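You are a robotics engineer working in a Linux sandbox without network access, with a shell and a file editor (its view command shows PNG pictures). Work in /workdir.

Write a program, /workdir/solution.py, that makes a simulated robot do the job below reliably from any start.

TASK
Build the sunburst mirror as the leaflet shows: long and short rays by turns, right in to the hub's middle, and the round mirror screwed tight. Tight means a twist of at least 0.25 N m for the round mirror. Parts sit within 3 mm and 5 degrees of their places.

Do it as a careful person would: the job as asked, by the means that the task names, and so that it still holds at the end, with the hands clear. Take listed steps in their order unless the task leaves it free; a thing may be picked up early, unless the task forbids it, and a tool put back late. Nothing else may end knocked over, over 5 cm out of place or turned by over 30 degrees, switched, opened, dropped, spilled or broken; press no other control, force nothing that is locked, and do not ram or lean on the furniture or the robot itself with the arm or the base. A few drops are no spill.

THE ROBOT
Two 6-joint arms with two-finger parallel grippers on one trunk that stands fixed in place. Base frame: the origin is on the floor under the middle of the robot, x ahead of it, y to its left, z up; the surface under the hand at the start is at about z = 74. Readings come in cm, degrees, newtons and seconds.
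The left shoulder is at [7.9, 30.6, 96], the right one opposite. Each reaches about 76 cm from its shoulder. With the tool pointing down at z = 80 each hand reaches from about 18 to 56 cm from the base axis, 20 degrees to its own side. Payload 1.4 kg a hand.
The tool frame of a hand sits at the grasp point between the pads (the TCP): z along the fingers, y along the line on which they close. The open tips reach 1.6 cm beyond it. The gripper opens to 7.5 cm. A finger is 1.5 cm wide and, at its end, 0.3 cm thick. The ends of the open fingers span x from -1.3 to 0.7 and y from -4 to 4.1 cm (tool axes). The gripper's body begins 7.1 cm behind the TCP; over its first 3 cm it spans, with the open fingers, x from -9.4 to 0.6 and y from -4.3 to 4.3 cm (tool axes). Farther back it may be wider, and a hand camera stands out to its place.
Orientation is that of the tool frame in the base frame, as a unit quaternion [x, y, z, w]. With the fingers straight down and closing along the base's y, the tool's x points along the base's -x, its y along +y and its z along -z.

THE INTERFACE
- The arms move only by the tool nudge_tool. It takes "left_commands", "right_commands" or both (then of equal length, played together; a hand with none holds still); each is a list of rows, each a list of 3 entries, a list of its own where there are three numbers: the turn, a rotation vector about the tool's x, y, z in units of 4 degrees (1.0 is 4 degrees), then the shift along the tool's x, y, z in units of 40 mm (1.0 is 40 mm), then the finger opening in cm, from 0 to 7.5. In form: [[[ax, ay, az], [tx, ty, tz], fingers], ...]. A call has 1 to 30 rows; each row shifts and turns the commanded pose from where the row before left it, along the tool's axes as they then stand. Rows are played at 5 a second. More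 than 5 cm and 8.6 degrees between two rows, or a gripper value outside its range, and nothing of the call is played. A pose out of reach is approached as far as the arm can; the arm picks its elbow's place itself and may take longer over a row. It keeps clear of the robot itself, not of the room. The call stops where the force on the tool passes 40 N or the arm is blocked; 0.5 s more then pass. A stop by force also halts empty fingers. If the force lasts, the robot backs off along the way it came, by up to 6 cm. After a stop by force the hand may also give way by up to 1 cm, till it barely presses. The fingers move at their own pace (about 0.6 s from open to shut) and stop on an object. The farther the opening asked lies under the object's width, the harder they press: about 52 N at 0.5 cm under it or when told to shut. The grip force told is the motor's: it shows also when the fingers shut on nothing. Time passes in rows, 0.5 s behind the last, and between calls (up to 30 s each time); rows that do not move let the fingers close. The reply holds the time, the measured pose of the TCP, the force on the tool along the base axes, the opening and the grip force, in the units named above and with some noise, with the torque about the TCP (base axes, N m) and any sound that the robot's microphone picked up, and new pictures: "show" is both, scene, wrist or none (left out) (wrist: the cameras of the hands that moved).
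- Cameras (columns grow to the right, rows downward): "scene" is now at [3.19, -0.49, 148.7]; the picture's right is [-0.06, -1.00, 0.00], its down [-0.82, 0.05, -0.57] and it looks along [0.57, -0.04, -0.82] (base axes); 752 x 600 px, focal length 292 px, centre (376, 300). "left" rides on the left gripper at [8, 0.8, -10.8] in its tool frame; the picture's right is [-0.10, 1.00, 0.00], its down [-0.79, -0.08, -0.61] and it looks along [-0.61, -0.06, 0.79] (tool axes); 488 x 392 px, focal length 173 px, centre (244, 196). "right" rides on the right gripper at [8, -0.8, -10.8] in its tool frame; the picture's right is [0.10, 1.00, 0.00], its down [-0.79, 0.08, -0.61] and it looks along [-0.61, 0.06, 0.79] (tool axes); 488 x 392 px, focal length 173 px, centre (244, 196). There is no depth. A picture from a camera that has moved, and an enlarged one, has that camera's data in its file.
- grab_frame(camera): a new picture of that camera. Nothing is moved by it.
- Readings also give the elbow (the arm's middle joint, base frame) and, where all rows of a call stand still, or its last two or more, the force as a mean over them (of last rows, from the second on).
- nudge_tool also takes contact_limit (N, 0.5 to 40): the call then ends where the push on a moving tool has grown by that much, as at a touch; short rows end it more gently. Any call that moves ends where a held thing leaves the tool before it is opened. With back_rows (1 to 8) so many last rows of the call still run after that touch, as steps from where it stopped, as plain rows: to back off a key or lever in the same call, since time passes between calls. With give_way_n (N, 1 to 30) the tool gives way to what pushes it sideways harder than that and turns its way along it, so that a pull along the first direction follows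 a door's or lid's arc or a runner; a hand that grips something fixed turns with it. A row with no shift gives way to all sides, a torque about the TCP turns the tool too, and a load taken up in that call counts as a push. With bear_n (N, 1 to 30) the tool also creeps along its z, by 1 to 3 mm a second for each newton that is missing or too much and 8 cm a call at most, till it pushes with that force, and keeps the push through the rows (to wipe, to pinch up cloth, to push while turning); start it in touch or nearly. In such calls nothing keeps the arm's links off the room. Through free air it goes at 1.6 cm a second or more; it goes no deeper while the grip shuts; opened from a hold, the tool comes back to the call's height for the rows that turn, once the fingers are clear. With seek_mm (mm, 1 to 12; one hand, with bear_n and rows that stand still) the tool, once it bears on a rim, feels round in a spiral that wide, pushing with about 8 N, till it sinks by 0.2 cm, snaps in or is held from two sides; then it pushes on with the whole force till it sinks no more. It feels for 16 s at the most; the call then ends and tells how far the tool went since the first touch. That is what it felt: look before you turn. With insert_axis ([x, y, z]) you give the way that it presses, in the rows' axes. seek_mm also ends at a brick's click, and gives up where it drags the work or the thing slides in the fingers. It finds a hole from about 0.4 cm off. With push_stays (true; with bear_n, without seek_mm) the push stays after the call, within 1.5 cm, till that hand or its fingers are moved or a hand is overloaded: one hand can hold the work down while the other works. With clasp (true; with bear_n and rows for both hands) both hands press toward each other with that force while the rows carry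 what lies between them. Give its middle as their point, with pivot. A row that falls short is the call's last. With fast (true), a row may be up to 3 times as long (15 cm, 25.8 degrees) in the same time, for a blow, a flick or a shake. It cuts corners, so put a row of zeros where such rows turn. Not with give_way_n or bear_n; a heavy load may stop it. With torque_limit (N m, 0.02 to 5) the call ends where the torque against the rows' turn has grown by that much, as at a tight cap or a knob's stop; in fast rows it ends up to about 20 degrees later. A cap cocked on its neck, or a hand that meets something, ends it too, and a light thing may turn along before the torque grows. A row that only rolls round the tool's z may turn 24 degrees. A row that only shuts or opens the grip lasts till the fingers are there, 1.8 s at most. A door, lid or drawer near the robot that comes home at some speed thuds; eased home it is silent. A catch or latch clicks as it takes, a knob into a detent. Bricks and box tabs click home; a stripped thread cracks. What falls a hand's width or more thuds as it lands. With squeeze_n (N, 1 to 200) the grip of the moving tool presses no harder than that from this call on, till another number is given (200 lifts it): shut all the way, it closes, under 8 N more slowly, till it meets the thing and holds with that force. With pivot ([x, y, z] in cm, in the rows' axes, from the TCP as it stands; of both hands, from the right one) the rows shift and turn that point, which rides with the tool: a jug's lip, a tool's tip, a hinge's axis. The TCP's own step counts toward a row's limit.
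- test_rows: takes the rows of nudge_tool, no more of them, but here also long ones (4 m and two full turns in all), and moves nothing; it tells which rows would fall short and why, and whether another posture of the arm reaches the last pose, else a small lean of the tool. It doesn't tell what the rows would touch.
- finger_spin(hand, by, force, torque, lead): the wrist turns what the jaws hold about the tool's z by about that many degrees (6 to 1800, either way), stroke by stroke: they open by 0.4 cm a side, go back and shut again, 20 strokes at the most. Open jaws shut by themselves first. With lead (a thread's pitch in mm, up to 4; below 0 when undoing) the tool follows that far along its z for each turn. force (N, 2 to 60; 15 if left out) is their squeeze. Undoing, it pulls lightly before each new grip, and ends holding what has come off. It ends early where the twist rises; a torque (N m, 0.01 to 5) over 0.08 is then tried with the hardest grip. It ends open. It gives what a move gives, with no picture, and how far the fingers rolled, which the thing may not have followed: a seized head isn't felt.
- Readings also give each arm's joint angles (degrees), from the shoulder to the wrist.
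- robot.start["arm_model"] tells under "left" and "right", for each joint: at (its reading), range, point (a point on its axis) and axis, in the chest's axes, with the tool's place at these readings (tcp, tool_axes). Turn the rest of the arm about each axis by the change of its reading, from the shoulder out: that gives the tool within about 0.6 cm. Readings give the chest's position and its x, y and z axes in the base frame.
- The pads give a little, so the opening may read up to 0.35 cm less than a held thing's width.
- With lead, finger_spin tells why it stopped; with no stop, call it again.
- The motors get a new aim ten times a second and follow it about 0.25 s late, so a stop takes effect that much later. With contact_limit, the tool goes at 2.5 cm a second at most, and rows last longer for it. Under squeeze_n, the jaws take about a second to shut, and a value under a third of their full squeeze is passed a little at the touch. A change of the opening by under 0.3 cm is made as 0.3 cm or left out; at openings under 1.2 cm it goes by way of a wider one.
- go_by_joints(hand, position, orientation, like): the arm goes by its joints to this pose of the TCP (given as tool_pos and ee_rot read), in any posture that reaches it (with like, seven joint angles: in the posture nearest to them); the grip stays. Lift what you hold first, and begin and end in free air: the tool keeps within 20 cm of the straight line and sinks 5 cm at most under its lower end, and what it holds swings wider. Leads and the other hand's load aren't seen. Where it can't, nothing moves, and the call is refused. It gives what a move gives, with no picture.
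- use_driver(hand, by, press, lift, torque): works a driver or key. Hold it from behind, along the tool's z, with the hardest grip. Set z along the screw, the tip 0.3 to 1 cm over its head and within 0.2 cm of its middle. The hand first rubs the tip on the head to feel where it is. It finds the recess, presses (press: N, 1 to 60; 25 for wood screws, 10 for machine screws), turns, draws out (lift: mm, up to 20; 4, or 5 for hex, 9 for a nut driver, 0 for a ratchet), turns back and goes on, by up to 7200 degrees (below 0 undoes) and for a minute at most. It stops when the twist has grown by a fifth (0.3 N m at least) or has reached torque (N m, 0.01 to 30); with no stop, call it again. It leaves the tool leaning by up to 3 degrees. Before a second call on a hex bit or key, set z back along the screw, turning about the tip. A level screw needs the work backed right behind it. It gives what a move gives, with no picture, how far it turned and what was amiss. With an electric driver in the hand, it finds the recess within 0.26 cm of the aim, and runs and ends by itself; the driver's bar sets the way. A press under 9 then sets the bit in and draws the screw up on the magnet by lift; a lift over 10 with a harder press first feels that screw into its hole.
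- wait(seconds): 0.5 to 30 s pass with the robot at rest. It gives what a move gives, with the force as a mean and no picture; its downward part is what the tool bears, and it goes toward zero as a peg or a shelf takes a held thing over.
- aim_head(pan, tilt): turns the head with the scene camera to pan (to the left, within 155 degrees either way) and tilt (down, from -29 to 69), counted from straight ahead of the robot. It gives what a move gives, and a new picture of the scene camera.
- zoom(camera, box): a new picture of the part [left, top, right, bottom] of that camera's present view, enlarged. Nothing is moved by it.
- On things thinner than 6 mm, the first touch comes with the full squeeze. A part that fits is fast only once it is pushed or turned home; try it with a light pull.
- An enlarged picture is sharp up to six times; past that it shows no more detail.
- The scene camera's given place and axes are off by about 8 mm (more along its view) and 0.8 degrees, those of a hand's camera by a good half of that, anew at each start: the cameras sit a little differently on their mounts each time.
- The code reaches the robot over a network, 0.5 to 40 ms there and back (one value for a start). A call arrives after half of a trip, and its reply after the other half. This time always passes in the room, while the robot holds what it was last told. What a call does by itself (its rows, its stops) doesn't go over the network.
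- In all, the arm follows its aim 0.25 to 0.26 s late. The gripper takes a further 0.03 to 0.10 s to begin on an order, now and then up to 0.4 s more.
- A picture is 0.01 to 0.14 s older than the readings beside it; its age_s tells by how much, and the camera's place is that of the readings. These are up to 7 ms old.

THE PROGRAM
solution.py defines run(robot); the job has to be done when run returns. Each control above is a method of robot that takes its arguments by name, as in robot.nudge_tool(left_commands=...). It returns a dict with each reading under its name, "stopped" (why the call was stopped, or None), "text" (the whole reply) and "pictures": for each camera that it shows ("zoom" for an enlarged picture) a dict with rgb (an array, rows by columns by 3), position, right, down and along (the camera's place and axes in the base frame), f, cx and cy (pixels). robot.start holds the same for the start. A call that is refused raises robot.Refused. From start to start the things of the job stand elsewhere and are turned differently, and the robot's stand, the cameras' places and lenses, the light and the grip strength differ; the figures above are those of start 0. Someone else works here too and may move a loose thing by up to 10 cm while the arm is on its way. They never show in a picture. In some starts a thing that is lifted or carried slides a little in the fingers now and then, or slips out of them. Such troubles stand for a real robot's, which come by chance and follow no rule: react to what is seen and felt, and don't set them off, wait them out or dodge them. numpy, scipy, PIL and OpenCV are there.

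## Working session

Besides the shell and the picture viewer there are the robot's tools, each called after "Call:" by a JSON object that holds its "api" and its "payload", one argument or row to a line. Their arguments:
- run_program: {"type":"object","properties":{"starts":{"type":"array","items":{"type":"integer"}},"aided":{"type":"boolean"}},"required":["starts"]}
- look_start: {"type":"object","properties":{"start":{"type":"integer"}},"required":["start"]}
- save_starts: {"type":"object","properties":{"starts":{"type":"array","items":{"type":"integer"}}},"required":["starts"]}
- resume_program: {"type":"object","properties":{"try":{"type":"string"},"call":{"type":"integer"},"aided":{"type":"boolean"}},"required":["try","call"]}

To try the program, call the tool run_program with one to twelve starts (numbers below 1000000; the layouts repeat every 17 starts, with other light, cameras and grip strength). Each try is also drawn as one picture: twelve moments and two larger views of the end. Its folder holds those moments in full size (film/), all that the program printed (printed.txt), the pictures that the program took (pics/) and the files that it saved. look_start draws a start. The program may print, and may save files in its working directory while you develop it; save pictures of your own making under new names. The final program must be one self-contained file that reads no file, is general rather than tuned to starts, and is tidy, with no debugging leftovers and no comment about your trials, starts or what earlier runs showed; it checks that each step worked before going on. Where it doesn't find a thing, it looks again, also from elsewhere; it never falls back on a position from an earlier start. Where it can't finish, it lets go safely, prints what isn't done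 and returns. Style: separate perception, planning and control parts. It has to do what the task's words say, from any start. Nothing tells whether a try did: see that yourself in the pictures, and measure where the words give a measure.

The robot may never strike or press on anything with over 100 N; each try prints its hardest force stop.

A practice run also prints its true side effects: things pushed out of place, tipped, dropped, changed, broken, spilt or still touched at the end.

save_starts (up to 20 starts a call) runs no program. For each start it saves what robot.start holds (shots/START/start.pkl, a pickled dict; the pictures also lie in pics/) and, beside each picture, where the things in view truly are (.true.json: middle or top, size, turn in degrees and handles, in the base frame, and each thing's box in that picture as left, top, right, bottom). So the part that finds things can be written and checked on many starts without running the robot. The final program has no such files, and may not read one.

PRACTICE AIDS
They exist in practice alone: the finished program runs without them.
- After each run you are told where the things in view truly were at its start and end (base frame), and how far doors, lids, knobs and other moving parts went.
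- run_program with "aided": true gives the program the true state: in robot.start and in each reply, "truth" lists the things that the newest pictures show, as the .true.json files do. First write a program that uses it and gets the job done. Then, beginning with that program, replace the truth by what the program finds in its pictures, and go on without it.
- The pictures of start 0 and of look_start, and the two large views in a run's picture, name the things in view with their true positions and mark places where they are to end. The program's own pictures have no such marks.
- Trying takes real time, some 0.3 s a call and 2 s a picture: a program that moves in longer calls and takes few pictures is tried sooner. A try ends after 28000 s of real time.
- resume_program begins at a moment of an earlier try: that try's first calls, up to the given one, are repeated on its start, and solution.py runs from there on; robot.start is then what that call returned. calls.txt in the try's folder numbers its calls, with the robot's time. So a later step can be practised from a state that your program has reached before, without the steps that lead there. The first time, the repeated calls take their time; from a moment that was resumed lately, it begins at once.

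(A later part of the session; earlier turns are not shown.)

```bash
        if disc.support < 0.55 or seat.support < 0.55 or norm(off[:2]) > 0.45:
            raise Lost("the mirror isn't on the stud")
        mirror.pose, hub.pose = shift(*place_of(disc.pose)), on_table(seat.pose)
        plate.pose = hub.pose @ shift(z=PLATE_SEAT)
        return off[2]

    def wind(self, arm, hold, start, end, press=0.0):
        """Turns the hand about the mirror's axis, pressing down with so many newtons."""
        shares = eased(math.ceil(abs(end - start) / 7.5) + 1)
        arm.follow([arm.solve(self.axis(start + share * (end - start)) @ hold) for share in shares], press)

    def clasp(self, arm, hold, yaw):
        arm.settle(self.axis(yaw), inverse(hold), [0.09, 0.09, 0.15, 1.5, 1.5, 3.0], 5)
        arm.grip(0.0, squeeze_n=40.0)
        if arm.width < GRIP_WIDTHS["mirror"][0]:
            raise Lost("the fingers missed the mirror")

    def screw(self, arm, hold, yaw, last):
        """Turns the clasped mirror on to the last yaw or till it is tight; gives the yaw and the torque reached."""
        torque, trace = 0.0, []
        while yaw > last + 1.0 and torque < TIGHT:
            step, press = (5.0, 16.0) if torque > SNUG else (16.0, 8.0)
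            start, yaw = yaw, max(yaw - step, last)
            self.wind(arm, hold, start, yaw, press)
            torque = abs(arm.torque)
            trace.append(arm.torque)  #dbg
        note("  stroke", np.array(trace), self.hands.link.reply[arm.side + "_force"], twist(inverse(self.axis(yaw) @ hold) @ arm.pose))  #dbg
        return yaw, torque

    def unscrew(self, arm, hold, yaw, first):
        """Frees a mirror that jams before it is down."""
        self.clasp(arm, hold, yaw)
        self.wind(arm, hold, yaw, first, 4.0)
        arm.grip(7.4, squeeze_n=200.0)


E
cat > p7_main.py <<'E'
# ---------------------------------------------------------------------------
# The job
# ---------------------------------------------------------------------------

MOST_ROUNDS = 45


class Job:
    """Works in rounds: clear the hands, look over the table, then do the step that is due."""

    def __init__(self, robot):
        self.hands = Hands(robot)
        self.bench, self.planner = self.hands.bench, self.hands.planner
        self.lookout = Lookout(self.hands)

    def run(self):
        if self.bench.hub is None:  #dbg
            self.begin()  #dbg
        for _ in range(MOST_ROUNDS):
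            try:
                self.hands.clear()
                checkpoint(self.hands.link.calls, self)  #dbg
                self.lookout.survey()
                if self.bench.tight and not self.bench.lacking("mirror"):
                    break
                self.step()
            except (Lost, Blocked) as trouble:
                print(f"Looking again: {trouble}.")
                note("TROUBLE", trouble)  #dbg
        self.finish()

    def begin(self):
        for side, arm in self.hands.arms.items():
            arm.swing(self.hands.rest(side))
        self.lookout.aim_head()

    def step(self):
        hands, bench, kind = self.hands, self.bench, self.bench.next_kind()
        sides = self.lookout.uncalibrated() if not bench.filled else []
        if sides:
            for side in sides:
                self.lookout.calibrate(side)
            return
        if not bench.lacking("mirror"):
            return MirrorStep(hands).run()
        must_move = self.planner.choose_spot() and kind in RAYS
        in_the_way = [part for part in self.planner.in_the_way(self.planner.spot) if must_move or part.kind != kind]
        if in_the_way and kind in RAYS:
            hands.move_aside(in_the_way)
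        elif must_move:
            HubStep(hands).run()
        elif not bench.loose_of(kind):
            raise Lost(f"a {NAMES[kind]} isn't seen")
        elif kind in RAYS:
            RayStep(hands).run(kind)
        else:
            (PlateStep if kind == "plate" else MirrorStep)(hands).run()

    def finish(self):
        """Leaves the hands empty and clear, and tells what isn't done."""
        try:
            self.hands.clear()
        except (Lost, Blocked) as trouble:
            print(f"The hands couldn't be taken clear: {trouble}.")
        left = [f"{self.bench.lacking(kind)} x {NAMES[kind]}" for kind in COUNTS if self.bench.lacking(kind) > 0]
        if left:
            print("Not done, still to go on the hub:", ", ".join(left))
        elif not self.bench.tight:
            print("Not done: the round mirror isn't tight.")
        else:
            print("Done: the sunburst mirror is built and screwed tight.")
        note("END", left, self.bench.tight); report()  #dbg


def run(robot):
    try:  #dbg
        (restore(robot) or Job(robot)).run()  #dbg
    finally:  #dbg
        keep("log", LOG)  #dbg
E
rm p6_screw.py
sed -i 's/^COUNTS = .*/&\nNAMES = {"long": "long ray", "short": "short ray", "plate": "pearl plate", "mirror": "round mirror"}/' p2c_bench.py
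python - <<'E'
s=open('x_dbg.py').read()
s=s.replace("""    l=CTX['link']; r,p=l.robot,l.reply; l.robot=l.reply=None; keep('cp_'+name,obj); l.robot,l.reply=r,p; note('checkpoint',name)""","""    l=CTX['link']; r,p=l.robot,l.reply; l.robot=l.reply=None; open(f'cp_{name}.pkl','wb').write(zlib.compress(pickle.dumps(obj))); l.robot,l.reply=r,p; note('checkpoint',name)""")
s=s.replace("link=obj[0] if isinstance(obj,tuple) else obj.link;","link=obj.hands.link;")
s+='''def report():
    h=[t for t in TRUTH if 'hub' in t['name']]
    if h:
        h=h[0]; R=[(flat_distance(t['centre'],h['centre'])-RAY_LENGTH[t['name'].split()[0]]/2-BOSS_RADIUS,t['centre'][2],t['tilt'],bearing(np.subtract(t['centre'],h['centre']))) for t in TRUTH if 'ray' in t['name'] and flat_distance(t['centre'],h['centre'])<12]
        note('TRUE hub',h['centre'],h['yaw'],'gaps',' '.join(f'{b:.0f}:{a:.2f}'+(f'/{z}/{t}' if (z,t%90)!=(75.2,0) else '') for a,z,t,b in R))
def audit(bench):
    report()
'''
open('x_dbg.py','w').write(s)
E
cat > build.sh <<'E'
#!/bin/bash
# [CP=run/cp_name] build.sh [tail.py]  -> dev solution
cd /workdir/dev; cat p1_base.py x_dbg.py $(ls p[2-9]*.py) "$@" > ../solution.py
[ -n "$CP" ] && python -c "
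import base64;print('CP=%r'%base64.b64encode(open('/workdir/runs/$CP.pkl','rb').read()).decode())" >> ../solution.py
python -m py_compile ../solution.py
E
./build.sh; python -m pyflakes ../solution.py 2>&1 | head; ls p*.py
```

```text
python3.13: No module named pyflakes
p1_base.py
p2_fit.py
p2b_hand.py
p2c_bench.py
p2d_track.py
p2e_survey.py
p3_kin.py
p3b_calib.py
p3c_plan.py
p4_ctl.py
p5_job.py
p5b_look.py
p6_work.py
p7_main.py
plot.py
```

```bash
cd /workdir; ls; wc -l dev/*.py; cat dev/build.sh
```

```text
__pycache__
dev
pics
runs
shots
solution.py
start0
    25 dev/dbg.py
    32 dev/e1.py
    15 dev/e10.py
    21 dev/e11.py
    12 dev/e12.py
     9 dev/e13.py
    22 dev/e2.py
    13 dev/e3.py
    19 dev/e4.py
    34 dev/e5.py
    23 dev/e6.py
   126 dev/e7.py
    93 dev/e7lib.py
    11 dev/e8.py
     9 dev/e9.py
    59 dev/e9lib.py
     5 dev/env.py
    23 dev/kin0.py
    36 dev/kin1.py
    50 dev/lib0.py
    89 dev/meas_hub.py
    11 dev/mont.py
   111 dev/p1_base.py
   374 dev/p2_fit.py
    87 dev/p2b_hand.py
   141 dev/p2c_bench.py
   128 dev/p2d_track.py
   207 dev/p2e_survey.py
   121 dev/p3_kin.py
    86 dev/p3b_calib.py
   320 dev/p3c_plan.py
   212 dev/p4_ctl.py
   153 dev/p5_job.py
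   136 dev/p5b_look.py
   304 dev/p6_work.py
    79 dev/p7_main.py
    20 dev/plot.py
    13 dev/t1.py
     6 dev/t10.py
     7 dev/t11.py
     3 dev/t12.py
     5 dev/t13.py
    14 dev/t14.py
    12 dev/t15.py
    21 dev/t16.py
    22 dev/t17.py
    20 dev/t18.py
    14 dev/t19.py
    15 dev/t2.py
     6 dev/t20.py
    18 dev/t21.py
    14 dev/t22.py
    20 dev/t23.py
     9 dev/t24.py
     9 dev/t25.py
    11 dev/t26.py
    12 dev/t27.py
     6 dev/t28.py
    30 dev/t29.py
    26 dev/t3.py
     9 dev/t30.py
    11 dev/t31.py
     8 dev/t32.py
    31 dev/t4.py
     9 dev/t5.py
    25 dev/t6.py
    26 dev/t7.py
    16 dev/t8.py
    18 dev/t9.py
     3 dev/v.py
    41 dev/x_ctl0.py
    27 dev/x_dbg.py
  3753 total
#!/bin/bash
# [CP=run/cp_name] build.sh [tail.py]  -> dev solution
cd /workdir/dev; cat p1_base.py x_dbg.py $(ls p[2-9]*.py) "$@" > ../solution.py
[ -n "$CP" ] && python -c "
import base64;print('CP=%r'%base64.b64encode(open('/workdir/runs/$CP.pkl','rb').read()).decode())" >> ../solution.py
python -m py_compile ../solution.py
```

```bash
cd /workdir/dev; cat p1_base.py p2_fit.py
```

```text
"""Builds the sunburst mirror: long rays, short rays, pearl plate, round mirror.

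Lengths are in cm and angles in degrees. A pose is a 4 x 4 matrix.
"""
import copy
import itertools
import math

import cv2
import numpy as np
from scipy.optimize import linear_sum_assignment
from scipy.spatial.transform import Rotation

# ---------------------------------------------------------------------------
# Geometry
# ---------------------------------------------------------------------------


def unit(v):
    v = np.asarray(v, float)
    return v / np.maximum(np.linalg.norm(v, axis=-1, keepdims=True), 1e-12)


def norm(v):
    return float(np.linalg.norm(v))


def sind(a):
    return math.sin(math.radians(a))


def cosd(a):
    return math.cos(math.radians(a))


def wrap(a, period=360.0):
    return (a + period / 2) % period - period / 2


def bearing(v):
    return math.degrees(math.atan2(v[1], v[0]))


def heading(a):
    return np.array([cosd(a), sind(a), 0.0])


def shift(x=0.0, y=0.0, z=0.0):
    pose = np.eye(4)
    pose[:3, 3] = x, y, z
    return pose


def turn(x=0.0, y=0.0, z=0.0):
    """Pose that turns by the rotation vector (x, y, z)."""
    pose = np.eye(4)
    pose[:3, :3] = cv2.Rodrigues(np.radians([float(x), float(y), float(z)]))[0]
    return pose


def inverse(pose):
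    back = np.eye(4)
    back[:3, :3] = pose[:3, :3].T
    back[:3, 3] = -pose[:3, :3].T @ pose[:3, 3]
    return back


def carry(pose, points):
    return np.asarray(points, float) @ pose[:3, :3].T + pose[:3, 3]


def twist(pose):
    """Shift and rotation vector of a pose as six numbers."""
    return np.concatenate([pose[:3, 3], Rotation.from_matrix(pose[:3, :3]).as_rotvec(degrees=True)])


def from_twist(six):
    return shift(*six[:3]) @ turn(*six[3:])


def place_of(pose):
    return pose[:3, 3]


def yaw_of(pose):
    return bearing(pose[:3, 0])


def roll_of(pose):
    """How far the pose is turned about its x from lying level."""
    return bearing((pose[2, 2], pose[2, 1]))


def tilt_of(pose):
    return math.degrees(math.acos(min(1.0, abs(pose[2, 2]))))


def upright(pose):
    """The pose without its roll."""
    return shift(*place_of(pose)) @ turn(z=yaw_of(pose)) @ turn(y=-math.degrees(math.asin(pose[2, 0])))


def flat_distance(a, b):
    return math.hypot(a[0] - b[0], a[1] - b[1])


def ring(radius, height, count, phase=0.0):
    a = np.radians(phase) + np.arange(count) * 2 * np.pi / count
    return np.stack([radius * np.cos(a), radius * np.sin(a), np.full(count, float(height))], 1)


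# ---------------------------------------------------------------------------
# Perception: pictures and edge models
# ---------------------------------------------------------------------------

TABLE = 74.0
SLOTS = 14
SLOT_STEP = 360.0 / SLOTS
SLOT_FLOOR, TOOTH_TOP, SLOT_HALF = 0.6, 1.44, 0.64
BOSS_RADIUS, BOSS_TOP, HUB_RADIUS, STUD_TOP = 3.8, 1.66, 6.8, 3.3
BAR_HALF, BALL = 0.6, 1.2
PLATE_SEAT, PLATE_FLOOR = 1.8, 0.2
RAY_LENGTH = {"long": 12.2, "short": 8.8}

ANY, DARK, BRIGHT = 0, 1, -1


class View:
    """A picture and the pose of the camera that took it."""

    def __init__(self, picture, pose):
        self.rgb = picture["rgb"]
        self.pose = pose
        self.f = picture["f"]
        self.centre = np.array([picture["cx"], picture["cy"]])
        self.size = np.array(self.rgb.shape[1::-1])
        self.eye = place_of(pose)
        self.smooth = cv2.GaussianBlur(self.rgb.astype(np.float32), (0, 0), 0.7)
        self.mask = np.zeros(self.rgb.shape[:2], np.uint8)

    def project(self, points):
        local = (np.asarray(points, float) - self.eye) @ self.pose[:3, :3]
        return self.centre + self.f * local[..., :2] / np.maximum(local[..., 2:], 0.5)

    def sight(self, pixels):
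        flat = (np.asarray(pixels, float) - self.centre) / self.f
        return unit(np.concatenate([flat, np.ones_like(flat[..., :1])], -1) @ self.pose[:3, :3].T)

    def on_level(self, pixels, height):
        sight = self.sight(pixels)
        return self.eye + sight * (height - self.eye[2]) / sight[..., 2:]

    def shows(self, pixels, margin=2.0):
        """Which pixels lie in the picture and aren't masked."""
        whole = np.clip(pixels, 0, self.size - 1).astype(int)
        return np.all((pixels > margin) & (pixels < self.size - margin), -1) & (self.mask[whole[..., 1], whole[..., 0]] == 0)

    def colours(self, pixels):
        """Smoothed colours at a grid (rows, columns, 2) of pixel positions."""
        grid = (pixels - 0.5).astype(np.float32)
        return cv2.remap(self.smooth, grid, None, cv2.INTER_LINEAR, borderMode=cv2.BORDER_REPLICATE)


def edge_table(points, along, outward, shade, weight=1.0, slack=0.012):
    """One row for each edge point: place, direction, outward side, shade inside, weight, slack."""
    ones = np.ones((len(points), 1))
    return np.hstack([points] + [column * ones for column in (along, outward, shade, weight, slack)])


def circle_edges(radius, height, count, shade, weight=1.0):
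    out = ring(1.0, 0.0, count)
    return edge_table(ring(radius, height, count), ring(1.0, 0.0, count, 90.0), out, shade, weight)


def ball_edges(centre, radius, eye, slack, count=28):
    sight = eye - centre
    far = norm(sight)
    side = unit(np.cross(sight, [0.31, 0.95, 0.02]))
    axes = np.array([side, np.cross(sight / far, side), sight / far])
    out = ring(1.0, 0.0, count) @ axes
    near = radius * radius / far
    points = centre + near * axes[2] + out * math.sqrt(radius * radius - near * near)
    return edge_table(points, ring(1.0, 0.0, count, 90.0) @ axes, out, ANY, slack=slack)


class Prism:
    """A convex body given as a stack of quadrilaterals, sampled along its edges."""

    def __init__(self, layers, spacing, shortest=0.7):
        corners = np.concatenate(layers)
        top = len(corners) - 4
        faces = [[0, 1, 2, 3], [top, top + 1, top + 2, top + 3]]
        faces += [[k + i, k + (i + 1) % 4, k + 4 + (i + 1) % 4, k + 4 + i]
                  for k in range(0, top, 4) for i in range(4)]
        sides = {}
        for face in faces:
            quad = corners[face]
            normal = unit(np.cross(quad[2] - quad[0], quad[3] - quad[1]))
            normal *= np.sign(normal @ (quad.mean(0) - corners.mean(0)))
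            for i in range(4):
                sides.setdefault(tuple(sorted((face[i], face[i - 1]))), []).append(normal)
        rows = []
        for (a, b), normals in sides.items():
            run = corners[b] - corners[a]
            if norm(run) >= shortest:
                count = max(3, round(norm(run) / spacing))
                for t in np.linspace(0.17, norm(run) - 0.17, count) / norm(run):
                    rows.append(np.r_[corners[a] + t * run, unit(run), normals[0], normals[1]])
        self.rows = np.array(rows)

    def repeated(self, poses):
        rows = self.rows.reshape(-1, 4, 3)
        self.rows = np.concatenate([rows @ p[:3, :3].T for p in poses]).reshape(-1, 12)
        return self

    def edges(self, eye, shade, crease_weight=0.0):
        points, along, first, second = np.split(self.rows, 4, 1)
        sight = unit(eye - points)
        a, b = (sight * first).sum(1), (sight * second).sum(1)
        rim = (a > 0) != (b > 0)
        table = [edge_table(points[rim], along[rim], (first + second)[rim], shade)]
        crease = (a > 0.12) & (b > 0.12)
        if crease_weight:
            table.append(edge_table(points[crease], along[crease], (first - second)[crease], ANY, crease_weight))
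        return np.concatenate(table)


def hidden_by_box(points, eye, low, high):
    """Which points lie behind or in the box from low to high, as seen from the eye."""
    run = eye - points
    run = np.where(np.abs(run) < 1e-9, 1e-9, run)
    a, b = (np.asarray(low) - points) / run, (np.asarray(high) - points) / run
    enter, leave = np.minimum(a, b).max(1), np.maximum(a, b).min(1)
    return (enter < leave) & (leave > 0) & (enter < 1)


def hidden_by_disc(points, eye, radius, height):
    run = eye - points
    cross = points + run * ((height - points[:, 2]) / run[:, 2])[:, None]
    return (points[:, 2] < height - 0.01) & (np.hypot(cross[:, 0], cross[:, 1]) < radius)


def hidden_by_ball(points, eye, centre, radius):
    sight = unit(eye - points)
    reach = np.maximum(((centre - points) * sight).sum(1), 0.0)
    return np.linalg.norm(points + sight * reach[:, None] - centre, axis=1) < radius


def slot_pose(slot):
    """Pose, in the hub's frame, of a ray that sits right in this slot."""
    return turn(z=slot * SLOT_STEP) @ shift(BOSS_RADIUS, 0.0, SLOT_FLOOR + BAR_HALF)


class RayModel:
    """A ray: the origin is the middle of its blunt end and x runs to the ball."""

    def __init__(self, kind):
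        self.kind = kind
        self.length = RAY_LENGTH[kind]
        self.bar_length = self.length - 2 * BALL + 0.2
        self.ball = np.array([self.length - BALL, 0.0, 0.0])
        square = np.array([[0, -1, -1], [0, 1, -1], [0, 1, 1], [0, -1, 1]]) * BAR_HALF
        self.bar = Prism([square, square + [self.bar_length, 0, 0]], 0.3)
        self.bulk = np.array([[x, 0.0, 0.0, 0.7, BAR_HALF] for x in np.arange(0.5, self.bar_length, 0.6)]
                             + [[*self.ball, BALL, BALL]])
        self.hull = np.concatenate([square + [x, 0, 0] for x in np.arange(0.0, self.bar_length, 1.5)]
                                   + [self.ball + BALL * np.r_[ring(1.0, 0.0, 6), [[0, 0, -1]]]])

    def hides(self, points, eye, margin=0.05):
        half = BAR_HALF + margin
        return (hidden_by_box(points, eye, [-margin, -half, -half], [self.bar_length, half, half])
                | hidden_by_ball(points, eye, self.ball, BALL + margin))

    def edges(self, eye):
        bar = self.bar.edges(eye, ANY, 0.4)
        end = bar[:, 0] < 1e-6
        bar[end, 10] = np.where(bar[end, 2] > BAR_HALF - 1e-6, 4.0, 1.0)
        bar = bar[~hidden_by_ball(bar[:, :3], eye, self.ball, BALL)]
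        facets = 0.04 if self.kind == "short" else 0.0
        ball = ball_edges(self.ball, BALL - facets, eye, 0.012 + facets)
        half = BAR_HALF + 0.1
        ball = ball[~hidden_by_box(ball[:, :3], eye, [0, -half, -half], [self.bar_length + 0.1, half, half])]
        return np.concatenate([bar, ball])


RAYS = {kind: RayModel(kind) for kind in RAY_LENGTH}


def tooth_layer(height, half_gap):
    half = SLOT_STEP / 2
    spread = [(r, s * (r * sind(half) - half_gap) / cosd(half)) for r, s in ((3.9, -1), (6.7, -1), (6.7, 1), (3.9, 1))]
    return np.array([[x, y, height] for x, y in spread])


class DiscModel:
    """A round part: the origin is under its middle, the outline gives its height over the radius."""

    def __init__(self, outline, circles):
        self.radii, self.heights = np.transpose(outline)
        self.radius, self.height = self.radii.max(), self.heights.max()
        self.bulk = np.array([[0.0, 0.0, 0.0, self.radius, self.height]])
        self.hull = np.concatenate([ring(self.radius, 0.0, 16), ring(self.radius / 2, 0.0, 8)])
        self.table = np.concatenate([circle_edges(r, z, max(20, round(14 * r)), ANY, w) for r, z, w in circles])

    def hides(self, points, eye, margin=0.05):
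        hidden, run = np.zeros(len(points), bool), eye - points
        for level in np.linspace(0.0, self.height, 8):
            cross = points + run * ((level - points[:, 2]) / run[:, 2])[:, None]
            radius = np.hypot(cross[:, 0], cross[:, 1])
            solid = (radius < self.radius + margin) & (level < np.interp(radius, self.radii, self.heights) + 0.01)
            hidden |= solid & (level > points[:, 2] + 0.05)
        return hidden

    def edges(self, eye):
        return self.table[~self.hides(self.table[:, :3], eye, 0.0)]


PLATE = DiscModel([(0.0, PLATE_FLOOR), (5.59, PLATE_FLOOR), (5.6, 1.4), (6.6, 1.4)],
                  [(6.6, 1.4, 1.0), (5.6, 1.4, 1.0), (5.58, PLATE_FLOOR, 0.5), (6.6, 0.0, 0.5), (0.55, PLATE_FLOOR, 2.0)])
MIRROR = DiscModel([(0.0, 1.54), (2.82, 1.54), (2.9, 1.4)], [(2.9, 1.4, 0.7), (2.55, 1.54, 1.5), (2.9, 0.0, 1.0)])


class HubModel:
    """The hub with the rays in its slots: the origin is under its middle and x runs along a slot."""

    teeth = Prism([tooth_layer(SLOT_FLOOR, SLOT_HALF), tooth_layer(TOOTH_TOP - 0.17, SLOT_HALF),
                   tooth_layer(TOOTH_TOP, SLOT_HALF + 0.116)], 0.45
                  ).repeated([turn(z=(k + 0.5) * SLOT_STEP) for k in range(SLOTS)])

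    bulk = np.array([[0.0, 0.0, 0.0, HUB_RADIUS, BOSS_TOP], [0.0, 0.0, 0.0, 0.5, STUD_TOP]])
    hull = ring(HUB_RADIUS, 0.0, 16)

    def __init__(self, filled=None):
        self.filled = filled or {}

    def edges(self, eye):
        teeth = self.teeth.edges(eye, DARK)
        teeth = teeth[~hidden_by_disc(teeth[:, :3], eye, BOSS_RADIUS + 0.05, BOSS_TOP)]
        side = unit([-eye[1], eye[0], 0.0])
        shaft = np.outer(np.linspace(2.1, 3.1, 5), [0, 0, 1])
        stud = [edge_table(shaft + 0.39 * out, [0, 0, 1], out, ANY, 0.5, 0.03) for out in (side, -side)]
        table = np.concatenate([teeth, circle_edges(3.66, BOSS_TOP, 56, BRIGHT, 0.5)] + stud)
        owner = np.full(len(table), -1)
        for slot, kind in self.filled.items():
            pose = slot_pose(slot)
            ray = RAYS[kind].edges(carry(inverse(pose), eye))
            outside = np.maximum(ray[:, :1] - (HUB_RADIUS - BOSS_RADIUS), 0.0)
            slack = 0.025 + 0.01 * outside + 0.08 * (np.abs(ray[:, 3:4]) < 0.999)
            keep = (ray[:, 0] > 0.4) & ((outside[:, 0] > 0.5) | (ray[:, 2] > 0))
            ray = edge_table(carry(pose, ray[:, :3]), ray[:, 3:6] @ pose[:3, :3].T, ray[:, 6:9] @ pose[:3, :3].T,
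                             ANY, ray[:, 10:11] * np.where(outside > 0, 0.35, 0.7), slack)[keep]
            table, owner = np.concatenate([table, ray]), np.r_[owner, np.full(len(ray), slot)]
        for slot, kind in self.filled.items():
            keep = (owner == slot) | ~shadow_of(RAYS[kind], slot_pose(slot))(table[:, :3], eye)
            table, owner = table[keep], owner[keep]
        return table


MODELS = dict(RAYS, hub=HubModel(), plate=PLATE, mirror=MIRROR)


def shadow_of(model, pose):
    """A test for the points that the part at this pose hides from an eye."""
    back = inverse(pose)
    return lambda points, eye: model.hides(carry(back, points), carry(back, eye), 0.12)


def shadows_of(parts):
    """A test for the points that any of the parts hides from an eye."""
    tests = [shadow_of(part.model, part.pose) for part in parts]
    return lambda points, eye: np.any([np.zeros(len(points), bool)] + [test(points, eye) for test in tests], 0)


def find_edges(view, pixels, normals, shade, reach):
    """Searches along each normal for the edge; gives its offset in pixels and its contrast."""
    step = 0.5 if reach < 12 else 1.0
    count = int(reach / step) + 3
    offsets = np.arange(-count, count + 1) * step
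    line = pixels[:, None] + normals[:, None] * offsets[:, None]
    side = (normals[:, ::-1] * [1.2, -1.2])[:, None]
    colour = (view.colours(line) + view.colours(line + side) + view.colours(line - side)) / 3
    change = colour[:, 4:] - colour[:, :-4]
    level = cv2.blur(colour.mean(2), (11, 1))[:, 2:-2] + 25.0
    light = change.mean(2)
    tint = change - colour[:, 2:-2] * (light / (colour[:, 2:-2].mean(2) + 5.0))[..., None]
    free = np.sqrt(light ** 2 + 1.5 * (tint ** 2).sum(2))
    strength = np.where(shade[:, None] == ANY, free, light * shade[:, None])
    offsets = offsets[2:-2]
    peak = (strength[:, 1:-1] >= strength[:, :-2]) & (strength[:, 1:-1] > strength[:, 2:])
    merit = np.sqrt(np.maximum(strength / level, 0)) * np.exp(-0.7 * (offsets / reach) ** 2)
    best = (merit[:, 1:-1] * peak).argmax(1) + 1
    rows = np.arange(len(pixels))
    before, top, after = (strength[rows, best + k] for k in (-1, 0, 1))
    fine = np.clip(0.5 * (after - before) / np.maximum(2 * top - before - after, 1e-6), -0.5, 0.5)
    return offsets[best] + fine * step, top / level[rows, best] * peak[rows, best - 1]


class Fit:
    """A fitted pose, the share of edge points that were found, and its uncertainty."""

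    def __init__(self, pose, support, count, spread):
        self.pose, self.support, self.count, self.spread = pose, support, count, spread


def edge_terms(view, model, pose, reach, hidden):
    """Linearised edge errors in cm for small moves of the model along its own axes."""
    eye = carry(inverse(pose), view.eye)
    table = model.edges(eye)
    points = carry(pose, table[:, :3])
    pixels = view.project(points)
    keep = view.shows(pixels, 4.0)
    if hidden is not None:
        keep &= ~hidden(points, view.eye)
    if keep.sum() < 3:
        return None
    table, points, pixels = table[keep], points[keep], pixels[keep]
    across = unit(np.cross(table[:, 3:6], table[:, :3] - eye))
    across *= np.where((across * table[:, 6:9]).sum(1) < 0, -1.0, 1.0)[:, None]
    along = unit(view.project(points + 0.01 * table[:, 3:6] @ pose[:3, :3].T) - pixels)
    normals = along[:, ::-1] * [1, -1]
    scale = ((view.project(points + 0.01 * across @ pose[:3, :3].T) - pixels) * normals).sum(1) / 0.01
    normals *= np.sign(scale)[:, None]
    scale = np.maximum(np.abs(scale), 1e-3)
    offset, contrast = find_edges(view, pixels, normals, table[:, 9], max(2.0, reach * np.median(scale)))
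    slope = np.hstack([across, np.radians(np.cross(table[:, :3], across))])
    clear = np.clip((contrast - 0.03) / 0.07, 0.0, 1.0)
    return slope, offset / scale, clear, np.hypot(0.35 / scale, table[:, 11]), table[:, 10]


def fit_pose(views, model, guess, doubt, reaches, hidden=None, pivot=(0.0, 0.0, 0.0)):
    """Moves the model from the guess onto the edges in the views.

    doubt: how far the guess may be off along and about its axes, taken at the pivot.
    reaches: how far edges are sought in each round.
    """
    pose, centre = guess, shift(*pivot)
    prior = np.diag(1.0 / np.square(doubt))
    for reach in reaches:
        terms = [t for t in (edge_terms(v, model, pose, reach, hidden) for v in views) if t]
        if not terms:
            return Fit(guess, 0.0, 0, np.array(doubt, float))
        slope, error, clear, noise, weight = (np.concatenate(part) for part in zip(*terms))
        slope[:, 3:] -= np.radians(np.cross(pivot, slope[:, :3]))
        drift = twist(inverse(guess @ centre) @ pose @ centre)
        move = np.zeros(6)
        for width in (0.7, 0.45, 0.3, 0.2, 0.2):
            sigma = np.maximum(noise * 1.5, reach * width)
            trust = clear * weight / (1 + ((error - slope @ move) / sigma) ** 2) ** 2
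            gain = trust / (4.0 * np.maximum(noise, 0.1 * reach) ** 2)
            normal = slope.T @ (slope * gain[:, None]) + prior
            move = np.linalg.solve(normal, slope.T @ (gain * error) - prior @ drift)
        pose = pose @ centre @ from_twist(move) @ inverse(centre)
    found = (np.abs(error - slope @ move) < 2.5 * noise) & (clear > 0.15)
    return Fit(pose, float(np.average(found, weights=weight)), int(found.sum()), np.sqrt(np.diag(np.linalg.inv(normal))))


def best_fit(view, model, guesses, doubt, reaches, hidden=None, pivot=(0.0, 0.0, 0.0), enough=1.0):
    """The best of the fits from these guesses, or the first with enough support."""
    fits = []
    for guess in guesses:
        fits.append(fit_pose([view], model, guess, doubt, reaches, hidden, pivot))
        if fits[-1].support > enough and fits[-1].count >= 25:
            break
    return max(fits, key=lambda fit: fit.support * min(fit.count, 25))


def moves_about(pivot, along, across, yaws):
    """All small moves in the level that are made up of these shifts and turns about the pivot."""
    turns = np.array([shift(*pivot) @ turn(z=yaw) @ inverse(shift(*pivot)) for yaw in yaws])
    return np.concatenate([shift(x, y) @ turns for x in along for y in across])


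def scan(view, model, guess, moves, step):
    """The guess after the move that brings most of the model's edges onto edges, weak or strong."""
    table = model.edges(carry(inverse(guess), view.eye))
    points = carry(guess, table[:, :3])
    along = view.project(points + step * table[:, 3:6] @ guess[:3, :3].T) - view.project(points)
    normals = unit(along[:, ::-1] * [1, -1]) * max(1.0, 0.6 * step * view.f / norm(view.eye - place_of(guess)))
    poses = guess @ moves
    pixels = view.project(table[:, :3] @ poses[:, :3, :3].transpose(0, 2, 1) + poses[:, None, :3, 3])
    inner, outer = view.colours(pixels - normals), view.colours(pixels + normals)
    contrast = np.linalg.norm(inner - outer, axis=2) / (inner.mean(2) + outer.mean(2) + 50.0)
    return poses[((contrast / (contrast + 0.08) * view.shows(pixels)) @ table[:, 10]).argmax()]
```

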